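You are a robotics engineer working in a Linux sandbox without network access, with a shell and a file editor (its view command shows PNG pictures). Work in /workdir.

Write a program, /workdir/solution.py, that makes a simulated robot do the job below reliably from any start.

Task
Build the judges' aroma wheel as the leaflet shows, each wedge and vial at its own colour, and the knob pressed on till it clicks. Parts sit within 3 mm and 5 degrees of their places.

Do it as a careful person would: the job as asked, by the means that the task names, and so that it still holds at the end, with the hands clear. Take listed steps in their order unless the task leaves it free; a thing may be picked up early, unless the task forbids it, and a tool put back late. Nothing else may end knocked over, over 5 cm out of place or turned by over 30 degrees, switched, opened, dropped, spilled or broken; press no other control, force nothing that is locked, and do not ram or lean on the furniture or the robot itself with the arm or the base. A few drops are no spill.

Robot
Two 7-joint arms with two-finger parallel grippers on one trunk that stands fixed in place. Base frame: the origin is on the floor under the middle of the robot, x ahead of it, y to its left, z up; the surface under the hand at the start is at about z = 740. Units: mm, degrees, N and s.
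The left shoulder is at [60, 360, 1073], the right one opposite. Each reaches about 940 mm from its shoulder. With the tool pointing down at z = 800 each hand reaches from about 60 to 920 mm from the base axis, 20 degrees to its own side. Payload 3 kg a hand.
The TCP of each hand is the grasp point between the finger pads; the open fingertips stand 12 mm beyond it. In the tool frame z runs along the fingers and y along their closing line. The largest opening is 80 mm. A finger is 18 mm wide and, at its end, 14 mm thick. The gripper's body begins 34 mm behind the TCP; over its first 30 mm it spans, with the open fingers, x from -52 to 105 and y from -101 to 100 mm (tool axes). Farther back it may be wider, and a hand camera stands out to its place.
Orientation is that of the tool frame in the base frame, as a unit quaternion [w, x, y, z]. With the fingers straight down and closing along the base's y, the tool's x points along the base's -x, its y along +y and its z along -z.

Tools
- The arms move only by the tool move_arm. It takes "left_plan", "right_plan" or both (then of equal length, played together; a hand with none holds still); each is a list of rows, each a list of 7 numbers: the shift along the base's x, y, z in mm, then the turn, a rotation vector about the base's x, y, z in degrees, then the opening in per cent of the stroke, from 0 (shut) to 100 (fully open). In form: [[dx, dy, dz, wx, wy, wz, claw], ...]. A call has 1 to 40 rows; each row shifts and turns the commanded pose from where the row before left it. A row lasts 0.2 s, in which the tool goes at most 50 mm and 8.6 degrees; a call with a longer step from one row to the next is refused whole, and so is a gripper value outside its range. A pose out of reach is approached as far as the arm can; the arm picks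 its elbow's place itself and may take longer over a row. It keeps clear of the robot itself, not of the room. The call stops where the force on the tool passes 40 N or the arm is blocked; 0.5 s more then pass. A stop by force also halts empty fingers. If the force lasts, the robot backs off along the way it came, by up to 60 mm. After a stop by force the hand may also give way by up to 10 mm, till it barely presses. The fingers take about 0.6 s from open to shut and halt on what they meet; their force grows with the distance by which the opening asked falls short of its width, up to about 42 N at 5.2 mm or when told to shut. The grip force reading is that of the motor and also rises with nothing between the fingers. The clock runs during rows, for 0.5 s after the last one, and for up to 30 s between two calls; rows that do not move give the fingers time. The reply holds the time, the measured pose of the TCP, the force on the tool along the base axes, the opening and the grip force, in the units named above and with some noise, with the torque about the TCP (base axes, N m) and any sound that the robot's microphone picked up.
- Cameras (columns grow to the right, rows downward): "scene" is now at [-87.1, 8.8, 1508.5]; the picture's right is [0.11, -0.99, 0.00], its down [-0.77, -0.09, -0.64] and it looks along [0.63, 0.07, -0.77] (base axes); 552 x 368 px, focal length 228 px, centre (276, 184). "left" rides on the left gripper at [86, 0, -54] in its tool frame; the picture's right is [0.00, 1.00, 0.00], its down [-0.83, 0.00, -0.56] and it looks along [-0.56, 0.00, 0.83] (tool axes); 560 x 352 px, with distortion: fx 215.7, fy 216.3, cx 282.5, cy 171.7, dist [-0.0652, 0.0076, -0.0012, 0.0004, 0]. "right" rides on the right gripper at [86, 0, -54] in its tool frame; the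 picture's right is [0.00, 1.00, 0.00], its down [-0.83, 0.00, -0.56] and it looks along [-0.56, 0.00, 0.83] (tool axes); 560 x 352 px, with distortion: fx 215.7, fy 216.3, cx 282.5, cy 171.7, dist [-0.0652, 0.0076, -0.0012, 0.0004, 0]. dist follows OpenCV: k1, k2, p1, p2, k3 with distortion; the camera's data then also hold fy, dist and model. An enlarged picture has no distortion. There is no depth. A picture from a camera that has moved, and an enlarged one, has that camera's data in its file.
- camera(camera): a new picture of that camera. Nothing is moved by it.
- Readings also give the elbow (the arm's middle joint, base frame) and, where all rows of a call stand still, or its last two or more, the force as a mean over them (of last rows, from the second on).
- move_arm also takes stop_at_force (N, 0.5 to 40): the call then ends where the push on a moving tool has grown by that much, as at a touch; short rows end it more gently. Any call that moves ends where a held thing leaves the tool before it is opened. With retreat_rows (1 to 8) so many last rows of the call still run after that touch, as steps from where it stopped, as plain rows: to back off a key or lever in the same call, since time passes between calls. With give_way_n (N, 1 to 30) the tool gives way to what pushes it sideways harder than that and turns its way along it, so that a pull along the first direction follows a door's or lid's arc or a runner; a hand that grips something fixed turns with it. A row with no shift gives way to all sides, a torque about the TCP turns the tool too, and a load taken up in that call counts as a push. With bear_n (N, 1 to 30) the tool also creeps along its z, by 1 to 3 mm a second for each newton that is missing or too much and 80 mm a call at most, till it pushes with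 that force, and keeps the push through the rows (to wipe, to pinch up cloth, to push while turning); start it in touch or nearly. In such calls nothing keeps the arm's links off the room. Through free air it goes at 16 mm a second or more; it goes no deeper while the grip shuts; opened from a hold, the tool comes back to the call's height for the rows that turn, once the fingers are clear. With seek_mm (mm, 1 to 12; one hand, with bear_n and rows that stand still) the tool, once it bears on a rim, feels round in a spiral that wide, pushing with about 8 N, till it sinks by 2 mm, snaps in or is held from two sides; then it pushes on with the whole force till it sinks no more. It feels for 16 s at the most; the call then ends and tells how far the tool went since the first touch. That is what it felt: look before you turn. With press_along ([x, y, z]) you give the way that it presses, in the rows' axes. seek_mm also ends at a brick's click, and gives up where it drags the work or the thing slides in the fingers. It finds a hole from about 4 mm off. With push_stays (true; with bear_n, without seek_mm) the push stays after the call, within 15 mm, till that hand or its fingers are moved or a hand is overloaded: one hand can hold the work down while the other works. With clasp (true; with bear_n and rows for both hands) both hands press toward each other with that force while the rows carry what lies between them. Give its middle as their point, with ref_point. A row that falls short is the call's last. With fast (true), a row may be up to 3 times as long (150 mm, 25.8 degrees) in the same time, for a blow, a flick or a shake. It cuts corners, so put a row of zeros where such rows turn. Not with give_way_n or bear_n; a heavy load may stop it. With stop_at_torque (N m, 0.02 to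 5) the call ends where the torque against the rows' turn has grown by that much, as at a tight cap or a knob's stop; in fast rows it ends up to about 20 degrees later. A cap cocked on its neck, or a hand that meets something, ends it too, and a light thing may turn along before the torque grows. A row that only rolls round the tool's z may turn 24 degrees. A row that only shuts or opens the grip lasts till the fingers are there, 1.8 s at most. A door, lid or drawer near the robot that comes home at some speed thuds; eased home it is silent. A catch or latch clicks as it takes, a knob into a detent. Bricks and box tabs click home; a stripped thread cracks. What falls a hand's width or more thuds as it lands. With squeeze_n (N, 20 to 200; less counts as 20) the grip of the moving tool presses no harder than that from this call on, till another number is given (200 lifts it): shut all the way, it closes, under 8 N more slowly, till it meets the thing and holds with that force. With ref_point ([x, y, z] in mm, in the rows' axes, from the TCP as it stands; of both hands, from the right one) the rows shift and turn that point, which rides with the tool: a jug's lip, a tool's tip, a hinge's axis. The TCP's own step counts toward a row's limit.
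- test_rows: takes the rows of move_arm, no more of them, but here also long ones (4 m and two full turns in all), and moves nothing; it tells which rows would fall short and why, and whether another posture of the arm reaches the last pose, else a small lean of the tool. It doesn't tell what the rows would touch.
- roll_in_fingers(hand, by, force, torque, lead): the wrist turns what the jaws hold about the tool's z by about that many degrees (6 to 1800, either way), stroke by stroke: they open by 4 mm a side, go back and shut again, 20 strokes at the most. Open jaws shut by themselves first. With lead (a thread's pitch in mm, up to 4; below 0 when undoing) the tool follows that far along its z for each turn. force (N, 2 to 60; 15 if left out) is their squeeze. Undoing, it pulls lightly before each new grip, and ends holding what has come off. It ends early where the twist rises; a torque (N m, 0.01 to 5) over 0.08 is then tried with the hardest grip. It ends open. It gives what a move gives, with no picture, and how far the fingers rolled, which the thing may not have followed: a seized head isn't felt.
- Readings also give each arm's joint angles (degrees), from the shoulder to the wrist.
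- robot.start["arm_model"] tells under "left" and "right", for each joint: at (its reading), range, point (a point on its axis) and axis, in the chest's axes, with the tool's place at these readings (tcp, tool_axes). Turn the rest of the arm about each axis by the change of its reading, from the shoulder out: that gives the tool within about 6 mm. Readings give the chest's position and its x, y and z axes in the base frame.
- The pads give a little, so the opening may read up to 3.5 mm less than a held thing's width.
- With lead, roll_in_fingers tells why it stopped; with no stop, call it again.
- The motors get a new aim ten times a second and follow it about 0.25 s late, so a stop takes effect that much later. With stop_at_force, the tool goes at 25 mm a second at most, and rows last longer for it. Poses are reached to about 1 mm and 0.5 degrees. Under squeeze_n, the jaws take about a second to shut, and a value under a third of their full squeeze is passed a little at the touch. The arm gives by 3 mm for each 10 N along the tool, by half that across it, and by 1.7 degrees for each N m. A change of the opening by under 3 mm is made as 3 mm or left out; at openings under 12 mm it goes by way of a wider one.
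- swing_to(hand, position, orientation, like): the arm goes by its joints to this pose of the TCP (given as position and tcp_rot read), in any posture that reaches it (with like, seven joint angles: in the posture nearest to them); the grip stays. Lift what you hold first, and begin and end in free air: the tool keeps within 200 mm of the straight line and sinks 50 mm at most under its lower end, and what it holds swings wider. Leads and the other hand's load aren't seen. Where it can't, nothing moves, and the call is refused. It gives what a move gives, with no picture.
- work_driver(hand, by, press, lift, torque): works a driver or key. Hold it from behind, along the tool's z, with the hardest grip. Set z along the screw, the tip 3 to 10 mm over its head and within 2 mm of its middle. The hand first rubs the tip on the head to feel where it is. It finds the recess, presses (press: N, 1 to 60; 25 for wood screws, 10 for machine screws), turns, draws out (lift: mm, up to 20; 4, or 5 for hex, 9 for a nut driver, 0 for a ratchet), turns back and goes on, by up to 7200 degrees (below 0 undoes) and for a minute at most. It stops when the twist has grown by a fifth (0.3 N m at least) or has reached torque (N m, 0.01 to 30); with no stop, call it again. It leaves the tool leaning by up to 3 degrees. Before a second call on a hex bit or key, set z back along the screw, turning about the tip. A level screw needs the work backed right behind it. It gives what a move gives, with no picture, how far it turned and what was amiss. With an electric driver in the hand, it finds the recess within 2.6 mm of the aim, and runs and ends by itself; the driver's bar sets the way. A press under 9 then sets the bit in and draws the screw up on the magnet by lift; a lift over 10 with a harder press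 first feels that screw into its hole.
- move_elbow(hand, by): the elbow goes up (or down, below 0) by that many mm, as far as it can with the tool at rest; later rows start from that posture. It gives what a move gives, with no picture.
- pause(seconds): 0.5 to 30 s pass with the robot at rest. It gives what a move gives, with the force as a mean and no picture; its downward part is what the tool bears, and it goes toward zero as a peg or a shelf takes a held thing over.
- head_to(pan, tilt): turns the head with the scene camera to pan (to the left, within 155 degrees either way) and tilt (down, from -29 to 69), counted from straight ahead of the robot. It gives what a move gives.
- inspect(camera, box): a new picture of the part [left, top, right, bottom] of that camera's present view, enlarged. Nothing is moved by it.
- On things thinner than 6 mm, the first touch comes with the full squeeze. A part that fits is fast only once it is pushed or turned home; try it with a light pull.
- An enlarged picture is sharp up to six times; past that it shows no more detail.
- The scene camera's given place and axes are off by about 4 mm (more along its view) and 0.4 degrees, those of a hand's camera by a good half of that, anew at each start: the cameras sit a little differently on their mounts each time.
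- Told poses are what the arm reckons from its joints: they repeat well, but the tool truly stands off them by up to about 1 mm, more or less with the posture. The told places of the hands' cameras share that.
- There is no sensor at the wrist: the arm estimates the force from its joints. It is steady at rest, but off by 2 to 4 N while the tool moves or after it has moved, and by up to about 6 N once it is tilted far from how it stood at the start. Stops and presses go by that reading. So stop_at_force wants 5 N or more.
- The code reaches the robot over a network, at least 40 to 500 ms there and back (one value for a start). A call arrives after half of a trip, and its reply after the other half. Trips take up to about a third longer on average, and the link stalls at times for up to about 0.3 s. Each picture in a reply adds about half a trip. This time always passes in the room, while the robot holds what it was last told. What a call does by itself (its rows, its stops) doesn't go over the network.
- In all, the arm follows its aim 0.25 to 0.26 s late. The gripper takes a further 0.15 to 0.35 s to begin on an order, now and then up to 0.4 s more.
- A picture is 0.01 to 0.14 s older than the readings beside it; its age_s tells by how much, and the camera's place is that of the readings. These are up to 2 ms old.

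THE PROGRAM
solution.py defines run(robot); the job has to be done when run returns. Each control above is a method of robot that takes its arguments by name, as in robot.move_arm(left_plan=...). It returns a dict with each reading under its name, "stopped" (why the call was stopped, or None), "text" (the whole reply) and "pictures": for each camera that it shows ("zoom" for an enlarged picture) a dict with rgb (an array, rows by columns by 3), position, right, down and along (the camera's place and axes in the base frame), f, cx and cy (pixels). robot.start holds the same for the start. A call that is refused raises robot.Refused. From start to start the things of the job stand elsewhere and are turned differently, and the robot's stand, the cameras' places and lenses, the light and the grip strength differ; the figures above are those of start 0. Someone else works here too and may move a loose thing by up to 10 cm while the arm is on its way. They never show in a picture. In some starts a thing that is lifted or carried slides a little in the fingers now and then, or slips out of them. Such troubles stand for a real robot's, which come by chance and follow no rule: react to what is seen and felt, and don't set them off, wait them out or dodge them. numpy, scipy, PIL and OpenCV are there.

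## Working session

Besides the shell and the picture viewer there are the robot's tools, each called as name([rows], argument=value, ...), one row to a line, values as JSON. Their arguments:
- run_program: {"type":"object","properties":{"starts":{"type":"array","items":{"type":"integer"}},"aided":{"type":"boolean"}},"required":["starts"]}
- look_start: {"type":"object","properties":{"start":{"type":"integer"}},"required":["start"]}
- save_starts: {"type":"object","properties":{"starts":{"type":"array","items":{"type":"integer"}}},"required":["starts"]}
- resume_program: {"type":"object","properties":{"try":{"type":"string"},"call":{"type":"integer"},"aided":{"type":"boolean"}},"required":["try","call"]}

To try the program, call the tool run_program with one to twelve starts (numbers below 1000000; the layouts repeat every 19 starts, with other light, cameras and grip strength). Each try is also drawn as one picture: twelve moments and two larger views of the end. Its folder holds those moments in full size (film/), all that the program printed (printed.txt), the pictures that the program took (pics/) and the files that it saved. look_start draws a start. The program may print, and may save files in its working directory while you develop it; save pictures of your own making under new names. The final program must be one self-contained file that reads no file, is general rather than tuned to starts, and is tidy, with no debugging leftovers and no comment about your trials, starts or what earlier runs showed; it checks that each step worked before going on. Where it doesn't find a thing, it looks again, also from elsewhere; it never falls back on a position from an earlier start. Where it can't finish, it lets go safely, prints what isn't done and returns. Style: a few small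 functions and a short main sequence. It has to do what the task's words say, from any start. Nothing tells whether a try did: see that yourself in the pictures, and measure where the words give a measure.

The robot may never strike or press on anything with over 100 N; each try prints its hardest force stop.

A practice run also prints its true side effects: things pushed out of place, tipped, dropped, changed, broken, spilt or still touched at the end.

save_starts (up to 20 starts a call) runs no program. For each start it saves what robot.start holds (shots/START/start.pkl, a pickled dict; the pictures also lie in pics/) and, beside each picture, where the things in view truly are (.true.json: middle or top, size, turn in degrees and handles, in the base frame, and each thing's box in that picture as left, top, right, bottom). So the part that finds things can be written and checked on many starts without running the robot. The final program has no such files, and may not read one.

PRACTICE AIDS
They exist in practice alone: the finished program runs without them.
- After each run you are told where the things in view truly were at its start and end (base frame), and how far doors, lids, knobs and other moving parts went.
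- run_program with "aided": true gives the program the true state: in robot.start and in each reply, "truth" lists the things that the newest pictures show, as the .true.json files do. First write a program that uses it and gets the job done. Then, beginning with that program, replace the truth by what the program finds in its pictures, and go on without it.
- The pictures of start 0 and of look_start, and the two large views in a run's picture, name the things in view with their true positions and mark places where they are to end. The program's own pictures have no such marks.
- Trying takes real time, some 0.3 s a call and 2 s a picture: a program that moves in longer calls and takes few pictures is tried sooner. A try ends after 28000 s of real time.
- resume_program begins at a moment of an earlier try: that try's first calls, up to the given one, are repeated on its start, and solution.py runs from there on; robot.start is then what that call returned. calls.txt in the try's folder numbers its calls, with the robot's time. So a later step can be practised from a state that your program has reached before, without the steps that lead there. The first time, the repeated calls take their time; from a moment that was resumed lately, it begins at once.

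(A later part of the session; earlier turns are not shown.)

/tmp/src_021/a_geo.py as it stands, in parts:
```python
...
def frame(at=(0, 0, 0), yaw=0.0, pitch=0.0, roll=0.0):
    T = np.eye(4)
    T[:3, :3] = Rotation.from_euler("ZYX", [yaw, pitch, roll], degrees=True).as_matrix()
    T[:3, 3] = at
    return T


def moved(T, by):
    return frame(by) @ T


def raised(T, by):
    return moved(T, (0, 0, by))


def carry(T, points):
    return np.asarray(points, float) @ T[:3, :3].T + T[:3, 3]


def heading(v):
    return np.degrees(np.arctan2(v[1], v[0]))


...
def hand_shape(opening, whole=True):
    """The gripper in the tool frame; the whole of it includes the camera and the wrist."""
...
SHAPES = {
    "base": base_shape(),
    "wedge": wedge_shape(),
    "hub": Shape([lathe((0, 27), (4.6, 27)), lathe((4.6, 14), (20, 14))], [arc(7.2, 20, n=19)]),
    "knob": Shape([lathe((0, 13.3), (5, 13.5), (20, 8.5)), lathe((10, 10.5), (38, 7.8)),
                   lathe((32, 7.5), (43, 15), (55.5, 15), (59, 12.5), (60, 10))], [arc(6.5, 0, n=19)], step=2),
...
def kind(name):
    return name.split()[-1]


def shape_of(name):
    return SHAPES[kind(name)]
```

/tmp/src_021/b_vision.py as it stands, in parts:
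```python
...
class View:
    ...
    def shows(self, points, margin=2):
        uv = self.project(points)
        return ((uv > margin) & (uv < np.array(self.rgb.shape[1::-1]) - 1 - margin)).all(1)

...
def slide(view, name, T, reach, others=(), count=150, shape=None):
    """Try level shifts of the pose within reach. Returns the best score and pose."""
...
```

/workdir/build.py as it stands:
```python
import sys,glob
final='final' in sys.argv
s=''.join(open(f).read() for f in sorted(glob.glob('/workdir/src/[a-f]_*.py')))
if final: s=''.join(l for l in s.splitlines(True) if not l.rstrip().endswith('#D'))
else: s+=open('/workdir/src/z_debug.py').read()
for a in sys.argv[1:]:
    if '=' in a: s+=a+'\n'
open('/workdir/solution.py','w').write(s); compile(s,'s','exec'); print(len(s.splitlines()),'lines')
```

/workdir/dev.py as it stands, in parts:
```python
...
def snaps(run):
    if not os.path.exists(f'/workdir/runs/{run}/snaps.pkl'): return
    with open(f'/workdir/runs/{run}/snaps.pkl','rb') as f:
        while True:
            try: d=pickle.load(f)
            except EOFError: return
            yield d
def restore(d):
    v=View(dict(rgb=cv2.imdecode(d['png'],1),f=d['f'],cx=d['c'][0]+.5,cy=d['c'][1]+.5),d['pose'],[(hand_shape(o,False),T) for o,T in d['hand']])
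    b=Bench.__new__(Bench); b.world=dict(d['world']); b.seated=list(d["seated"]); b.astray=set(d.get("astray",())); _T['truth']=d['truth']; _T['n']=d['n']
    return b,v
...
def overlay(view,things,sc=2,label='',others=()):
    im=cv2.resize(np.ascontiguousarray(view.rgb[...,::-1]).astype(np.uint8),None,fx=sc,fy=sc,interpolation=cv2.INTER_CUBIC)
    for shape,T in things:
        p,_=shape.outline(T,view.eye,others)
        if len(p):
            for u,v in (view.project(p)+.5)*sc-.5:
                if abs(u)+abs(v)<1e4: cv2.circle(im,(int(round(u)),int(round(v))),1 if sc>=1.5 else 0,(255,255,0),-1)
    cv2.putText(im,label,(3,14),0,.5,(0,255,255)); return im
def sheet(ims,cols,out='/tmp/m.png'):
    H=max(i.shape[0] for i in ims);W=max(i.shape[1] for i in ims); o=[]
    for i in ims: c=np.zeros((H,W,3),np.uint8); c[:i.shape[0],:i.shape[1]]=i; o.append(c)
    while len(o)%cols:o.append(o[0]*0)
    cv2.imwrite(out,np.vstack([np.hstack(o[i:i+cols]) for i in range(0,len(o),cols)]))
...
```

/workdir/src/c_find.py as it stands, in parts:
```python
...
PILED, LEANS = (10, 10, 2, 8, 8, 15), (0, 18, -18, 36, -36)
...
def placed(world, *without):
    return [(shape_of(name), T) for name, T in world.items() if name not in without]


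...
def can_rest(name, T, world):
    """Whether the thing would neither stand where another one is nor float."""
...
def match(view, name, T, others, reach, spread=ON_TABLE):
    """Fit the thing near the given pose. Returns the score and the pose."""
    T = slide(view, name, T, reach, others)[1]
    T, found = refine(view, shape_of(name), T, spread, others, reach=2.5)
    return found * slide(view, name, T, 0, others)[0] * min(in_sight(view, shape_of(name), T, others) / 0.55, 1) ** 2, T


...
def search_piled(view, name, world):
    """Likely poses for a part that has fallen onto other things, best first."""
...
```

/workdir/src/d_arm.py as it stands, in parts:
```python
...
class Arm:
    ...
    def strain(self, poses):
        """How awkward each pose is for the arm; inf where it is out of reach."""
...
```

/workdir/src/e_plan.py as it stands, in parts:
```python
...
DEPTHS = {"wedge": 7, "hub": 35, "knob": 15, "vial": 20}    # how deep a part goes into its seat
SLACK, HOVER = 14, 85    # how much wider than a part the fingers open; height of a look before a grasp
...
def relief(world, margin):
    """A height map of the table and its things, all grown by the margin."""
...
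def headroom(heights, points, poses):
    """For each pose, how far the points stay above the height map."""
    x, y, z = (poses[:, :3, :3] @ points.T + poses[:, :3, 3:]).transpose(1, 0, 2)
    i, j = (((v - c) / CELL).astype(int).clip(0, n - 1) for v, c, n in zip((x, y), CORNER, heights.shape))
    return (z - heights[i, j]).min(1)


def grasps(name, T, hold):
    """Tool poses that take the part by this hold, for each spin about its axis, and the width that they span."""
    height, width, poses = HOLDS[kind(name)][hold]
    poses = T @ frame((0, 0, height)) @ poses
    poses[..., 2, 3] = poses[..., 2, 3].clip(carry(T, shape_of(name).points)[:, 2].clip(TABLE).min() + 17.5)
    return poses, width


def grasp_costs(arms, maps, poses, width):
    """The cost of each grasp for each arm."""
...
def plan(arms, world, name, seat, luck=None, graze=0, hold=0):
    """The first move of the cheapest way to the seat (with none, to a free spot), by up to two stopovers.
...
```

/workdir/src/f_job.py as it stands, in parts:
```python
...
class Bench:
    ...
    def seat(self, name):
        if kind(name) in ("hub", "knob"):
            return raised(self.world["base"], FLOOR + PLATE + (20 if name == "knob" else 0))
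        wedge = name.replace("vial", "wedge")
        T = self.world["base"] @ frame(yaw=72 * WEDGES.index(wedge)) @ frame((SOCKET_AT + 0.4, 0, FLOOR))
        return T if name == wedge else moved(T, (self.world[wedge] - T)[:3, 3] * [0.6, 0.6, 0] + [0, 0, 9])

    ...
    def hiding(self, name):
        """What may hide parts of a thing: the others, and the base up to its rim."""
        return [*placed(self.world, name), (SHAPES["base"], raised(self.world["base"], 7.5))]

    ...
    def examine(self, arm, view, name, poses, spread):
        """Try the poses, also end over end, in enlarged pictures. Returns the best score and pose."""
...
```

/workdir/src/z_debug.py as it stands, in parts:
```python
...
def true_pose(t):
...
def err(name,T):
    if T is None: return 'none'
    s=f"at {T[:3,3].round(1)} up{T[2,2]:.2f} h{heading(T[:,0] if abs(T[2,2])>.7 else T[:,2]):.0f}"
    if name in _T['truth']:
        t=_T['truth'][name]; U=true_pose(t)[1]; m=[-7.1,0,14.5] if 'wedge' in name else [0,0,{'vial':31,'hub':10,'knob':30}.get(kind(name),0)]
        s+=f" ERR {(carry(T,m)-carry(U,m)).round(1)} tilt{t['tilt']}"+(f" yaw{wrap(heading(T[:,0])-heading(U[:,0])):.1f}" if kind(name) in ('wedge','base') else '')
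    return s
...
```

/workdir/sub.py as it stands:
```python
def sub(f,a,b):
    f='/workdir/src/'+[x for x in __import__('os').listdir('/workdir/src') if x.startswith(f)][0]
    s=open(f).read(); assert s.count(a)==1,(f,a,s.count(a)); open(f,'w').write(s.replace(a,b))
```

```bash
cd /workdir && cat t33.py; cat dev.py; cat t26.py; python t26.py 025_start87 | awk '$1>=221 || $2>=221' | head -20
```

```text
# offline: update with a fake arm whose close-ups are cut from the wide picture
from dev import *
import dev
class Fake(Arm):
    def __init__(s,v): s.v=v; s.pose=v.pose; s.camera=np.eye(4); s.lens=dict(f=v.f,cx=v.centre[0]+.5,cy=v.centre[1]+.5,dist=np.zeros(5))
    def look(s,box):
        if box==WIDE: return s.v
        l,t,r,b=box; k=560/(r-l); im=cv2.resize(s.v.rgb[t:b,l:r],None,fx=k,fy=k,interpolation=cv2.INTER_CUBIC).clip(0,255)
        return View(dict(rgb=im,f=s.v.f*k,cx=(s.v.centre[0]+.5-l)*k,cy=(s.v.centre[1]+.5-t)*k),s.v.pose,s.v.blind)
if __name__=='__main__':
  for a in sys.argv[1:]:
    r,n,name=a.split(':')
    for d in snaps(r):
        if d['n']==int(n) and d['tag']!='zoom':
            b,v=restore(d); b.astray.add(name); t=time.time(); b.update(Fake(v),name); print(a,'=>',err(name,b.world.get(name)),'%.1fs'%(time.time()-t))
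            A=[Arm(type('R',(),{'start':{**{s+k:x for s in('left','right') for k,x in {'_tcp_rot':[0,0,1,0],'_position':[500,0,1000],'_opening':80,'_joint angles':[0]*7}.items()},'text':'','pictures':{'left':0,'right':0}}}),s) for s in('right','left')]
            if name in b.world: print(bool(plan(A,b.world,name,b.seat(name),graze=6)),bool(plan(A,b.world,name,None,graze=6)))
import sys,glob,pickle,time,json,os
def note(*a): pass
def snap(*a): pass
for f in sorted(glob.glob('/workdir/src/[a-f]_*.py')): exec(compile(open(f).read(),f,'exec'),globals())
_dbg=open('/workdir/src/z_debug.py').read(); exec(_dbg[:_dbg.index('class _Proxy')],globals())
def snaps(run):
    if not os.path.exists(f'/workdir/runs/{run}/snaps.pkl'): return
    with open(f'/workdir/runs/{run}/snaps.pkl','rb') as f:
        while True:
            try: d=pickle.load(f)
            except EOFError: return
            yield d
def restore(d):
    v=View(dict(rgb=cv2.imdecode(d['png'],1),f=d['f'],cx=d['c'][0]+.5,cy=d['c'][1]+.5),d['pose'],[(hand_shape(o,False),T) for o,T in d['hand']])
    b=Bench.__new__(Bench); b.world=dict(d['world']); b.seated=list(d["seated"]); b.astray=set(d.get("astray",())); _T['truth']=d['truth']; _T['n']=d['n']
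    return b,v
def truth(s):
    th={}
    for c in ['scene','left','right']:
        for t in json.load(open(f'/workdir/shots/{s}/pics/000_{c}.true.json'))['things']: th[t['name']]=t
    try: th.update(pickle.load(open(f'/workdir/data/s{s}.pkl','rb'))['truth'])
    except Exception: pass
    return dict(true_pose(t) for t in th.values())
def load(s): return pickle.load(open(f'/workdir/data/s{s}.pkl','rb'))
def overlay(view,things,sc=2,label='',others=()):
    im=cv2.resize(np.ascontiguousarray(view.rgb[...,::-1]).astype(np.uint8),None,fx=sc,fy=sc,interpolation=cv2.INTER_CUBIC)
    for shape,T in things:
        p,_=shape.outline(T,view.eye,others)
        if len(p):
            for u,v in (view.project(p)+.5)*sc-.5:
                if abs(u)+abs(v)<1e4: cv2.circle(im,(int(round(u)),int(round(v))),1 if sc>=1.5 else 0,(255,255,0),-1)
    cv2.putText(im,label,(3,14),0,.5,(0,255,255)); return im
def sheet(ims,cols,out='/tmp/m.png'):
    H=max(i.shape[0] for i in ims);W=max(i.shape[1] for i in ims); o=[]
    for i in ims: c=np.zeros((H,W,3),np.uint8); c[:i.shape[0],:i.shape[1]]=i; o.append(c)
    while len(o)%cols:o.append(o[0]*0)
    cv2.imwrite(out,np.vstack([np.hstack(o[i:i+cols]) for i in range(0,len(o),cols)]))
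np.set_printoptions(precision=2,suppress=True,linewidth=200)
# list snaps of a run
from dev import *
for r in sys.argv[1:]: print(r,[(d['n'],d['tag'][0]) for d in snaps(r)][-45:])
025_start87 [(297, 'z'), (298, 'z'), (299, 'z'), (303, 'u'), (304, 'z'), (305, 'z'), (308, 'u'), (309, 'z'), (310, 'z'), (311, 'z'), (314, 'u'), (315, 'z'), (316, 'z'), (320, 'u'), (321, 'z'), (322, 'z'), (323, 'z'), (329, 'f'), (329, 'f'), (332, 'u'), (333, 'z'), (334, 'z'), (338, 'u'), (339, 'z'), (340, 'z'), (341, 'z'), (343, 'u'), (344, 'z'), (345, 'z'), (346, 'z'), (347, 'z'), (350, 'u'), (351, 'z'), (352, 'z'), (353, 'z'), (354, 'z'), (355, 'z'), (356, 'z'), (360, 'u'), (361, 'z'), (362, 'z'), (364, 'u'), (365, 'z'), (366, 'z'), (371, 'u')]
```

```bash
cd /workdir && cat > t40.py <<'E'
from dev import *
ims=[]
for r,ns,name in (('025_start87',(228,229,230),'knob'),('025_start83',(129,130,195),'hub')):
  for d in snaps(r):
    if d['n'] in ns and d['tag']=='zoom':
        b,v=restore(d); v.white=d['args'][1]
        U=true_pose(d['truth'][name])[1]
        for up in (0,DEPTHS[name]/2,DEPTHS[name]):
            T0=raised(b.seat(name),up)
            if v.shows(carry(T0,shape_of(name).points)).mean()<.6: continue
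            s,T=match(v,name,T0,b.hiding(name),3,PILED); print(r,d['n'],up,round(s,2),can_rest(name,T,b.world),err(name,T))
        ims.append(overlay(v,[(shape_of(name),T)],1,f"{r} {d['n']}"))
sheet(ims,3)
E
python t40.py
```

```text
025_start87 228 0 0.06 True at [659.9 -51.1 785.2] up1.00 h180 ERR [ 3.7 -1.2 -3.8] tilt8
025_start87 228 7.5 0.07 True at [659.6 -48.7 791.6] up1.00 h179 ERR [3.6 1.1 2.6] tilt8
025_start87 228 15 0.07 True at [659.2 -46.5 798.2] up1.00 h-178 ERR [1.1 3.9 9.2] tilt8
025_start87 230 0 0.06 True at [660.1 -51.2 785.2] up1.00 h-178 ERR [ 2.6 -0.7 -3.8] tilt8
025_start87 230 7.5 0.08 True at [659.7 -48.8 791.6] up1.00 h-180 ERR [3.4 1.1 2.6] tilt8
025_start87 230 15 0.06 True at [659.2 -46.6 798. ] up1.00 h-178 ERR [1.9 4.1 9. ] tilt8
025_start83 129 0 0.01 True at [706.5   2.9 764.4] up1.00 h-178 ERR [ -2.3   1.3 -25.6] tilt18
025_start83 129 17.5 0.08 True at [710.8   3.4 786.7] up0.99 h-179 ERR [ 0.5  1.6 -3.3] tilt18
025_start83 129 35 0.11 True at [709.1  -0.9 796.6] up0.97 h-180 ERR [-1.5 -1.4  6.3] tilt18
025_start83 130 0 0.01 True at [706.7   3.6 764.2] up1.00 h174 ERR [ -2.5   1.7 -25.8] tilt18
025_start83 130 17.5 0.09 True at [711.2   3.9 786.1] up0.99 h-180 ERR [ 0.9  2.1 -4. ] tilt18
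025_start83 130 35 0.13 True at [709.2  -0.9 795.9] up0.97 h-180 ERR [-1.4 -1.2  5.6] tilt18
025_start83 195 0 0.03 True at [715.2  -6.9 764.3] up0.99 h-178 ERR [  6.8  -7.9 -25.8] tilt18
025_start83 195 17.5 0.17 True at [711.8  -3.7 784.2] up0.99 h-180 ERR [ 2.1 -4.3 -5.9] tilt18
025_start83 195 35 0.14 True at [708.3   2.6 799.7] up1.00 h-178 ERR [-1.3  0.6  9.6] tilt18
```

View /tmp/m.png

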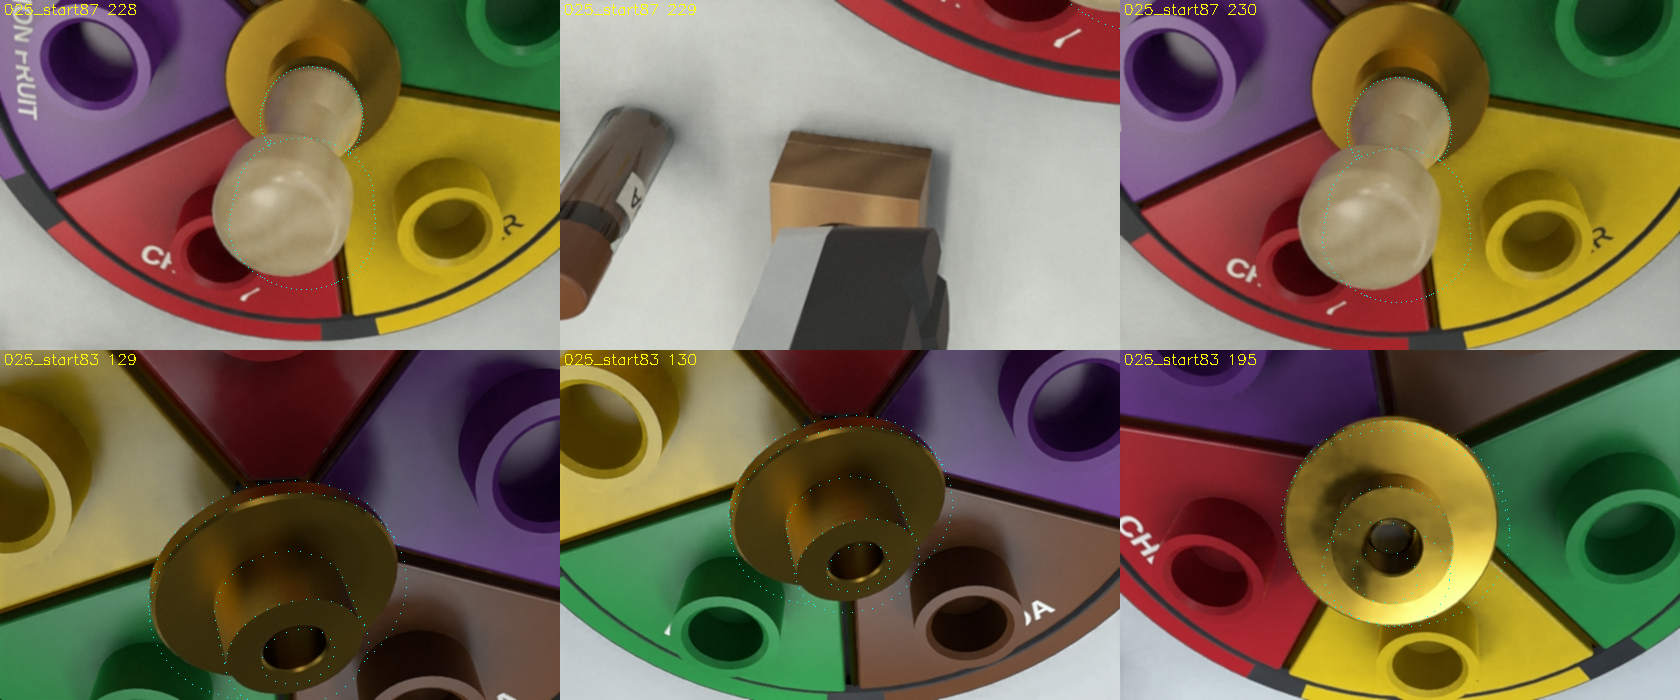

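```bash
cd /workdir && python - <<'E'
from sub import sub
sub('c','''def search_piled(view, name, world):
    """Likely poses for a part that has fallen onto other things, best first."""
    others, trials = placed(world, name), []
''','''def search_piled(view, name, world, seat):
    """Likely poses for a part that has lodged in its seat or fallen onto other things, best first."""
    others = placed(world, name)
    trials = [slide(view, name, seat @ frame((0, 0, up), 0, pitch / 2, roll / 2), 3, others)
              for up in np.linspace(0, DEPTHS[kind(name)], 4) for pitch in LEANS for roll in LEANS]
''')
sub('f','''                poses = [raised(self.world[wanted], up) for up in (0, DEPTHS[kind(wanted)]) if wanted in self.world]
                piled = self.examine(arm, view, wanted, poses + search_piled(view, wanted, self.world), PILED)
''','''                poses = [self.world[wanted]] if wanted in self.world else []
                poses += search_piled(view, wanted, self.world, self.seat(wanted))
                piled = self.examine(arm, view, wanted, poses, PILED)
''')
E
python t33.py 025_start87:227:knob 025_start87:249:knob 025_start87:253:knob 025_start83:128:hub 025_start83:140:hub 025_start83:144:hub 025_start83:211:hub 025_start83:214:hub 2>&1 | cut -c1-170
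```

```text
[227 0s 1r] base [77.78 77.78 67.62 66.69 63.44 66.28] 0.78 at [660.1 -50.4 740.3] up1.00 h-180 ERR [ 0.1 -0.4  0.3] tilt0 yaw0.2
[227 0s 2r] update knob 0.24 at [653.3 -55.3 784.3] up1.00 h179 ERR [-3.7 -4.3 -4.7] tilt8
[227 0s 2r]   exam table knob 0.11 at [653.2 -55.  784.3] up1.00 h177 ERR [-3.9 -4.  -4.7] tilt8
[227 0s 2r]   exam table knob 0.11 at [653.4 -55.2 784.3] up1.00 h176 ERR [-3.7 -4.3 -4.7] tilt8
[227 0s 9r]   exam piled knob 0.26 at [660.5 -49.3 790.8] up0.99 h-179 ERR [-0.8  0.5  1.4] tilt8
[227 0s 9r]   exam piled knob 0.25 at [660.3 -48.8 792.4] up0.99 h179 ERR [-0.9  1.5  3.1] tilt8
025_start87:227:knob => at [660.5 -49.3 790.8] up0.99 h-179 ERR [-0.8  0.5  1.4] tilt8 9.1s
[227 0s 9r] plan knob right cost -0.21 tip 0  to [660.14 -50.38 784.32] 1.00
[227 0s 10r] plan knob right cost -0.21 tip 0  to [390.14 129.62 740.  ] 1.00
True True
[249 0s 10r]    near brown vial 0.39 at [ 527.  -216.6  740. ] up1.00 h0 ERR [ 0.   1.4 -0. ] tilt0
[249 0s 11r] update knob 0.00 none
[249 0s 18r]   exam piled knob 0.09 at [ 589.5 -217.8  771.3] up0.65 h108 ERR [ -74.4 -145.   -28.2] tilt8
[249 0s 18r]   exam piled knob 0.08 at [752.7 -60.5 759.9] up0.60 h161 ERR [ 73.1  -1.6 -41.1] tilt8
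025_start87:249:knob => none 8.2s
[253 0s 18r]    near rack 0.53 at [ 595.8 -339.6  739.9] up1.00 h90 ERR [ 0.8  0.4 -0.1] tilt0
[253 0s 18r]    near brown vial 0.41 at [ 527.4 -217.1  739.9] up1.00 h-1 ERR [ 0.4  0.9 -0.1] tilt0
[253 0s 18r]    near red vial 0.42 at [ 479.7 -214.4  740. ] up1.00 h-1 ERR [ 0.7  0.6 -0. ] tilt0
[253 0s 19r] update knob 0.16 at [780.8 -77.9 753.4] up0.03 h83 ERR [127.7   2.8 -64.7] tilt8
[253 0s 19r]   exam table knob 0.05 at [779.5 -78.  753.4] up0.03 h84 ERR [125.7   2.8 -64.7] tilt8
[253 0s 19r]   exam table knob 0.01 at [792.9 -18.6 755.2] up-0.03 h-98 ERR [131.6   2.7 -64.7] tilt8
[253 0s 26r]   exam piled knob 0.19 at [659.6 -48.5 790.6] up0.99 h179 ERR [-0.8  1.3  1.4] tilt8
[253 0s 26r]   exam piled knob 0.19 at [660.5 -48.4 789.6] up0.99 h179 ERR [0.4 1.5 0.4] tilt8
025_start87:253:knob => at [659.6 -48.5 790.6] up0.99 h179 ERR [-0.8  1.3  1.4] tilt8 8.6s
[253 0s 27r] plan knob right cost -0.25 tip 0  to [660.14 -50.38 784.32] 1.00
[253 0s 27r] plan knob right cost -0.25 tip 0  to [390.14 129.62 740.  ] 1.00
True True
[128 0s 27r] base [80.6  80.6  71.77 69.91 66.65 65.61] 0.81 at [709.7   1.  740.1] up1.00 h180 ERR [-0.3  1.   0.1] tilt0 yaw-0.3
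[128 0s 28r] update hub 0.06 at [714.7  13.5 764.2] up1.00 h178 ERR [  5.7  11.4 -25.8] tilt18
[128 0s 30r]   exam piled hub 0.14 at [710.5   0.5 789.2] up0.95 h177 ERR [ 0.1  1.2 -1.2] tilt18
[128 0s 30r]   exam piled hub 0.14 at [710.4   0.2 789.5] up0.95 h177 ERR [ 0.  1. -1.] tilt18
025_start83:128:hub => none 3.0s
[140 0s 30r]    near brown vial 0.30 at [ 692.2 -244.1  745. ] up1.00 h-0 ERR [ 1.2 -0.1 -0. ] tilt0
[140 0s 30r]    near red vial 0.32 at [ 673.  -195.7  745. ] up1.00 h1 ERR [-0.   0.3  0. ] tilt0
[140 0s 30r] update hub 0.00 none
[140 0s 32r]   exam piled hub 0.29 at [713.3  -1.1 787.8] up0.95 h178 ERR [ 2.6 -0.6 -2.7] tilt18
[140 0s 32r]   exam piled hub 0.28 at [713.5  -1.1 787.5] up0.95 h-178 ERR [ 2.8 -0.6 -3. ] tilt18
025_start83:140:hub => at [713.3  -1.1 787.8] up0.95 h178 ERR [ 2.6 -0.6 -2.7] tilt18 2.5s
[140 0s 33r] plan hub left cost 3.98 tip 10  to [709.73   1.02 764.11] 1.00
[140 0s 33r] plan hub left cost 0.97 tip 10  to [619.73 241.02 740.  ] 1.00
True True
[144 0s 33r]    near rack 0.36 at [ 710.4 -291.   739.9] up1.00 h111 ERR [ 0.4  2.  -0.1] tilt0
[144 0s 33r]    near brown vial 0.28 at [ 690.1 -241.9  745. ] up1.00 h-1 ERR [-0.9  2.1 -0. ] tilt0
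[144 0s 33r]    near green vial 0.29 at [ 708.5 -289.   745. ] up1.00 h0 ERR [-1.5  4.   0. ] tilt0
[144 0s 33r]    near red vial 0.36 at [ 671.7 -194.4  745. ] up1.00 h1 ERR [-1.3  1.6 -0. ] tilt0
[144 0s 33r] update hub 0.00 none
[144 0s 36r]   exam piled hub 0.23 at [713.2  -0.8 788.6] up0.95 h-175 ERR [ 2.5 -0.1 -1.9] tilt18
[144 0s 36r]   exam piled hub 0.23 at [713.9  -0.4 788.5] up0.95 h176 ERR [ 3.   0.1 -2. ] tilt18
025_start83:144:hub => at [713.2  -0.8 788.6] up0.95 h-175 ERR [ 2.5 -0.1 -1.9] tilt18 2.6s
[144 0s 36r] plan hub left cost 4.02 tip 10  to [709.73   1.02 764.11] 1.00
[144 0s 36r] plan hub left cost 1.00 tip 10  to [619.73 241.02 740.  ] 1.00
True True
[211 0s 36r]    near brown vial 0.26 at [ 692.3 -243.7  745. ] up1.00 h-0 ERR [ 1.3  0.3 -0. ] tilt0
[211 0s 36r]    near red vial 0.35 at [ 673.1 -195.7  745. ] up1.00 h0 ERR [ 0.1  0.3 -0. ] tilt0
[211 0s 36r] update hub 0.00 none
[211 0s 38r]   exam piled hub 0.26 at [711.5  -0.8 761.1] up1.00 h171 ERR [ 2.3  0.2 -1.9] tilt0
[211 0s 38r]   exam piled hub 0.26 at [711.3  -0.7 761.4] up1.00 h180 ERR [ 2.2  0.2 -1.6] tilt0
025_start83:211:hub => at [711.5  -0.8 761.1] up1.00 h171 ERR [ 2.3  0.2 -1.9] tilt0 2.4s
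[211 0s 39r] plan hub right cost 5.68 tip 0  to [710.4   -1.71 764.06] 1.00
[211 0s 39r] plan hub left cost 2.68 tip 0  to [500.4  238.29 740.  ] 1.00
True True
[214 0s 39r]    near rack 0.40 at [ 711.4 -291.1  739.9] up1.00 h112 ERR [ 1.4  1.9 -0.1] tilt0
[214 0s 39r]    near brown vial 0.26 at [ 691.2 -242.2  745. ] up1.00 h-1 ERR [ 0.2  1.8 -0. ] tilt0
[214 0s 39r]    near green vial 0.28 at [ 710.2 -290.1  745. ] up1.00 h1 ERR [ 0.2  2.9 -0. ] tilt0
[214 0s 39r]    near red vial 0.35 at [ 672.4 -194.5  745. ] up1.00 h0 ERR [-0.6  1.5 -0. ] tilt0
[214 0s 39r] update hub 0.00 none
[214 0s 41r]   exam piled hub 0.17 at [711.4   0.2 761.1] up1.00 h-180 ERR [ 2.5  1.  -1.9] tilt0
[214 0s 41r]   exam piled hub 0.17 at [711.5   0.1 760.9] up1.00 h-179 ERR [ 2.6  1.  -2.1] tilt0
025_start83:214:hub => at [711.4   0.2 761.1] up1.00 h-180 ERR [ 2.5  1.  -1.9] tilt0 2.5s
[214 0s 42r] plan hub right cost 5.80 tip 0  to [710.4   -1.71 764.06] 1.00
[214 0s 42r] plan hub right cost 2.80 tip 0  to [440.4  178.29 740.  ] 1.00
True True
```

```bash
cd /workdir && cat > t41.py <<'E'
from dev import *
for d in snaps('025_start86'):
    if d['n']==398 and d['tag']=='update':
        b,v=restore(d); print({k:(T[:3,3].round(),round(heading(T[:,0]))) for k,T in b.world.items()}); print([ (k,t['centre']) for k,t in d['truth'].items()])
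        sheet([overlay(v,[(SHAPES['leaflet'],b.world['leaflet'])],1)],1)
E
python t41.py
```

```text
{'base': (array([660., -99., 740.]), -180), 'purple wedge': (array([597., -99., 754.]), -180), 'red wedge': (array([ 641., -160.,  754.]), -108), 'yellow wedge': (array([ 711., -137.,  754.]), -36), 'green wedge': (array([711., -63., 754.]), 35), 'brown wedge': (array([639., -39., 754.]), 109), 'hub': (array([ 660., -100.,  764.]), -180), 'knob': (array([ 660., -100.,  784.]), -180), 'brown vial': (array([639., -40., 763.]), 108), 'leaflet': (array([ 895., -167.,  740.]), 5), 'rack': (array([ 594., -390.,  740.]), 90), 'yellow vial': (array([ 460., -545.,  740.]), 0), 'red vial': (array([ 424., -272.,  740.]), 0), 'purple vial': (array([ 489., -466.,  740.]), 0), 'green vial': (array([ 877., -149.,  751.]), 93)}
[('purple wedge', [604.0, -100.0, 768.0]), ('purple vial', [491.0, -466.0, 771.0]), ('red wedge', [643.0, -153.0, 768.0]), ('red vial', [426.0, -273.0, 771.0]), ('yellow wedge', [706.0, -133.0, 768.0]), ('yellow vial', [463.0, -545.0, 771.0]), ('green wedge', [706.0, -67.0, 768.0]), ('green vial', [871.0, -119.0, 751.0]), ('brown wedge', [642.0, -47.0, 768.0]), ('brown vial', [640.0, -41.0, 794.0]), ('hub', [660.0, -100.0, 773.0]), ('knob', [660.0, -100.0, 813.0]), ('rack', [595.0, -390.0, 751.0]), ('espresso cup210', [1060.0, 210.0, 768.0]), ('base', [660.0, -100.0, 769.0]), ('leaflet', [986.0, -154.0, 873.0]), ('espresso cup-660', [1060.0, -660.0, 768.0])]
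```

View /tmp/m.png

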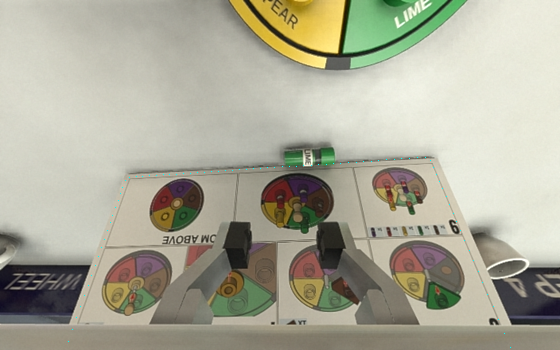

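```bash
cd /workdir && python - <<'E'
from sub import sub
sub('e','''def relief(world, margin):
    """A height map of the table and its things, all grown by the margin."""''','''def relief(world, margin, wary=25):
    """A height map of the table and its things, grown by the margin; the leaflet, less well known, by `wary`."""''')
sub('e','''max(margin, 25) if''','''max(margin, wary) if''')
sub('e','''def plan(arms, world, name, seat, luck=None, graze=0, hold=0):''','''def plan(arms, world, name, seat, luck=None, graze=False, hold=0):''')
sub('e','''    If need be, the fingers may come `graze` mm nearer than is safe to what lies under the part.
''','''    With `graze`, the fingers may brush what lies under or beside the part if there is no other grasp.
''')
sub('e','''    here = grasp_costs(arms, [(maps[0][0] - graze, np.inf), (maps[0][0], 8), *maps[1:]], picks, width)
''','''    tight = [(relief(others, 3.5, wary=0) - 6, np.inf), (maps[0][0], 8)] if graze else maps[:1]
    here = grasp_costs(arms, tight + maps[1:], picks, width)
''')
sub('f','graze=6 * (name in bench.astray)','graze=name in bench.astray')
sub('f','graze=6) and','graze=True) and')
E
sed -i 's/graze=6/graze=True/g' t33.py; python t33.py "025_start86:398:green vial" "025_start86:385:green vial" 2>&1 | cut -c1-170
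```

```text
[398 0s 1r] update green vial 0.28 at [ 874.6 -149.5  750.8] up0.01 h94 ERR [ 1.4  0.4 -0. ] tilt90
[398 0s 2r]   exam table green vial 0.14 at [ 876.3 -149.4  750.8] up0.01 h96 ERR [ 2.1  0.5 -0. ] tilt90
[398 0s 2r]   exam table green vial 0.14 at [ 876.3 -149.4  750.8] up0.01 h96 ERR [ 2.1  0.5 -0. ] tilt90
[398 0s 2r]    ends 0.14 0.09
[398 0s 10r]   exam piled green vial 0.17 at [ 873.8 -149.5  750.5] up0.01 h94 ERR [ 0.9  0.4 -0.2] tilt90
[398 0s 10r]   exam piled green vial 0.15 at [ 871.8 -149.2  753.3] up0.15 h98 ERR [-3.2  0.2  7. ] tilt90
[398 0s 10r]    ends 0.17 0.10
025_start86:398:green vial => none 10.6s
[385 0s 11r] base [89.93 89.93 90.06 88.75 65.18 65.71] 0.90 at [659.8 -99.4 740.3] up1.00 h-180 ERR [-0.2  0.6  0.3] tilt0 yaw0.2
[385 0s 12r] update green vial 0.17 at [ 872.7 -149.   750.8] up0.01 h87 ERR [ 3.3  1.  -0. ] tilt90
[385 0s 13r]   exam table green vial 0.12 at [872.4 -85.2 751.2] up-0.01 h-90 ERR [1.6 2.8 0. ] tilt90
[385 0s 13r]   exam table green vial 0.11 at [ 870.1 -149.4  750.8] up0.01 h88 ERR [ 0.3  0.6 -0. ] tilt90
[385 0s 13r]    ends 0.13 0.10
[385 0s 21r]   exam piled green vial 0.17 at [876.9 -87.3 743.3] up0.35 h-107 ERR [-2.6  3.9  3.1] tilt90
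[385 0s 21r]   exam piled green vial 0.17 at [ 743.8 -144.1  761.2] up0.22 h89 ERR [-126.7    5.1   17.1] tilt90
[385 0s 21r]    ends 0.18 0.11
025_start86:385:green vial => at [876.9 -87.3 743.3] up0.35 h-107 ERR [-2.6  3.9  3.1] tilt90 10.8s
False False
```

```bash
cd /workdir && cat > t41.py <<'E'
from dev import *
A=[Arm(type('R',(),{'start':{**{s+k:x for s in('left','right') for k,x in {'_tcp_rot':[0,0,1,0],'_position':[500,0,1000],'_opening':80,'_joint angles':[0]*7}.items()},'text':'','pictures':{'left':0,'right':0}}}),s) for s in('right','left')]
for d in snaps('025_start86'):
    if d['n']==398 and d['tag']=='update':
        b,v=restore(d); n='green vial'
        print(true_pose(d['truth']['leaflet'])[1][:3,3],b.world['leaflet'][:3,3], d['truth']['leaflet'])
        for dx in (0,-4,-8,-12):
            b.world[n]=moved(frame((873.5,-149.5,750.8),94,89.7),(dx,0,0))
            print(dx,bool(plan(A,b.world,n,b.seat(n),graze=True)),bool(plan(A,b.world,n,None,graze=True)))
        b.world[n]=frame((873.5,-149.5,750.8),94,89.7)
        P,w=grasps(n,b.world[n],3); others={k:T for k,T in b.world.items() if k!=n}
        H=relief(others,3.5,0)-6
        for i in range(36):
            p=P[i,0]; 
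            if p[2,2]<0: print(i,p[:3,2].round(2),[ (round(float(a.strain(P[i,k])),1),round(float(a.strain(raised(P[i,k],85))),1)) for a in A for k in (0,3)],headroom(H,hand_shape(w+SLACK).points,P[i]).round())
E
python t41.py
```

```text
[ 890.23 -160.7   740.  ] [ 894.59 -166.68  740.33] {'name': 'leaflet', 'centre': [986.0, -154.0, 873.0], 'size': [420.0, 193.0, 265.0], 'yaw': -86.0, 'tilt': 0, 'foot_top_z': [740.0, 1005.0]}
[398 0s 2r] plan green vial right cost 14.46 tip -110 HOLD3 to [479.8   80.58 750.64] 0.01
0 False True
[398 0s 3r] plan green vial right cost 14.21 tip -110 HOLD3 to [419.8  -39.42 750.64] 0.01
-4 False True
[398 0s 5r] plan green vial right cost 13.96 tip -110 HOLD3 to [419.8  -39.42 750.64] 0.01
-8 False True
[398 0s 7r] plan green vial right cost 13.71 tip -110 HOLD3 to [419.8  -39.42 750.64] 0.01
-12 False True
1 [ 0.98  0.07 -0.17] [(inf, inf), (inf, inf), (inf, inf), (inf, inf)] [ -88.  -88.  -88. -347. -347. -345.]
2 [ 0.94  0.07 -0.34] [(inf, inf), (inf, inf), (inf, inf), (inf, inf)] [-102. -100. -102. -333. -335. -338.]
3 [ 0.86  0.06 -0.5 ] [(inf, inf), (inf, inf), (inf, inf), (inf, inf)] [ -68.  -66.  -68. -419. -421. -431.]
4 [ 0.76  0.06 -0.64] [(inf, inf), (inf, inf), (inf, inf), (inf, inf)] [ -51.  -51.  -51. -447. -452. -445.]
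5 [ 0.64  0.05 -0.77] [(4.1, 2.7), (inf, inf), (inf, inf), (inf, inf)] [ -30.  -30.  -30. -444. -447. -441.]
6 [ 0.5   0.04 -0.87] [(3.6, 2.5), (inf, inf), (inf, inf), (inf, inf)] [  -9.   -9.   -9. -449. -452. -448.]
7 [ 0.34  0.03 -0.94] [(inf, 3.2), (inf, inf), (inf, inf), (inf, inf)] [   7.    7.    7. -464. -465. -459.]
8 [ 0.17  0.02 -0.98] [(inf, inf), (inf, inf), (inf, inf), (inf, inf)] [   8.    8.    8. -424. -430. -416.]
9 [-0.    0.01 -1.  ] [(inf, inf), (inf, inf), (inf, inf), (inf, inf)] [  -1.   -7.    6. -367. -374. -360.]
10 [-0.17 -0.01 -0.98] [(inf, inf), (inf, inf), (inf, inf), (inf, inf)] [ -22.  -29.  -15. -299. -306. -292.]
11 [-0.34 -0.02 -0.94] [(inf, inf), (inf, inf), (inf, inf), (inf, inf)] [ -76.  -83.  -69. -253. -253. -253.]
12 [-0.5  -0.03 -0.87] [(inf, inf), (inf, inf), (inf, inf), (inf, inf)] [-130. -137. -126. -268. -267. -269.]
13 [-0.64 -0.04 -0.77] [(inf, inf), (inf, inf), (inf, inf), (inf, inf)] [-181. -185. -175. -251. -250. -255.]
14 [-0.76 -0.05 -0.64] [(inf, inf), (inf, inf), (inf, inf), (inf, inf)] [-222. -219. -218. -259. -246. -259.]
15 [-0.86 -0.06 -0.5 ] [(inf, inf), (inf, inf), (inf, inf), (inf, inf)] [-249. -245. -252. -231. -231. -217.]
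16 [-0.94 -0.06 -0.34] [(inf, inf), (inf, inf), (inf, inf), (inf, inf)] [-282. -282. -279. -254. -254. -254.]
17 [-0.98 -0.07 -0.17] [(inf, inf), (inf, inf), (inf, inf), (inf, inf)] [-297. -298. -295. -208. -208. -208.]
18 [-1.   -0.07 -0.  ] [(inf, inf), (inf, inf), (inf, inf), (inf, inf)] [-316. -316. -316. -113. -113. -113.]
```

```bash
cd /workdir && python build.py LIMIT=150 LOWSAB=.4
```

```text
1155 lines
```

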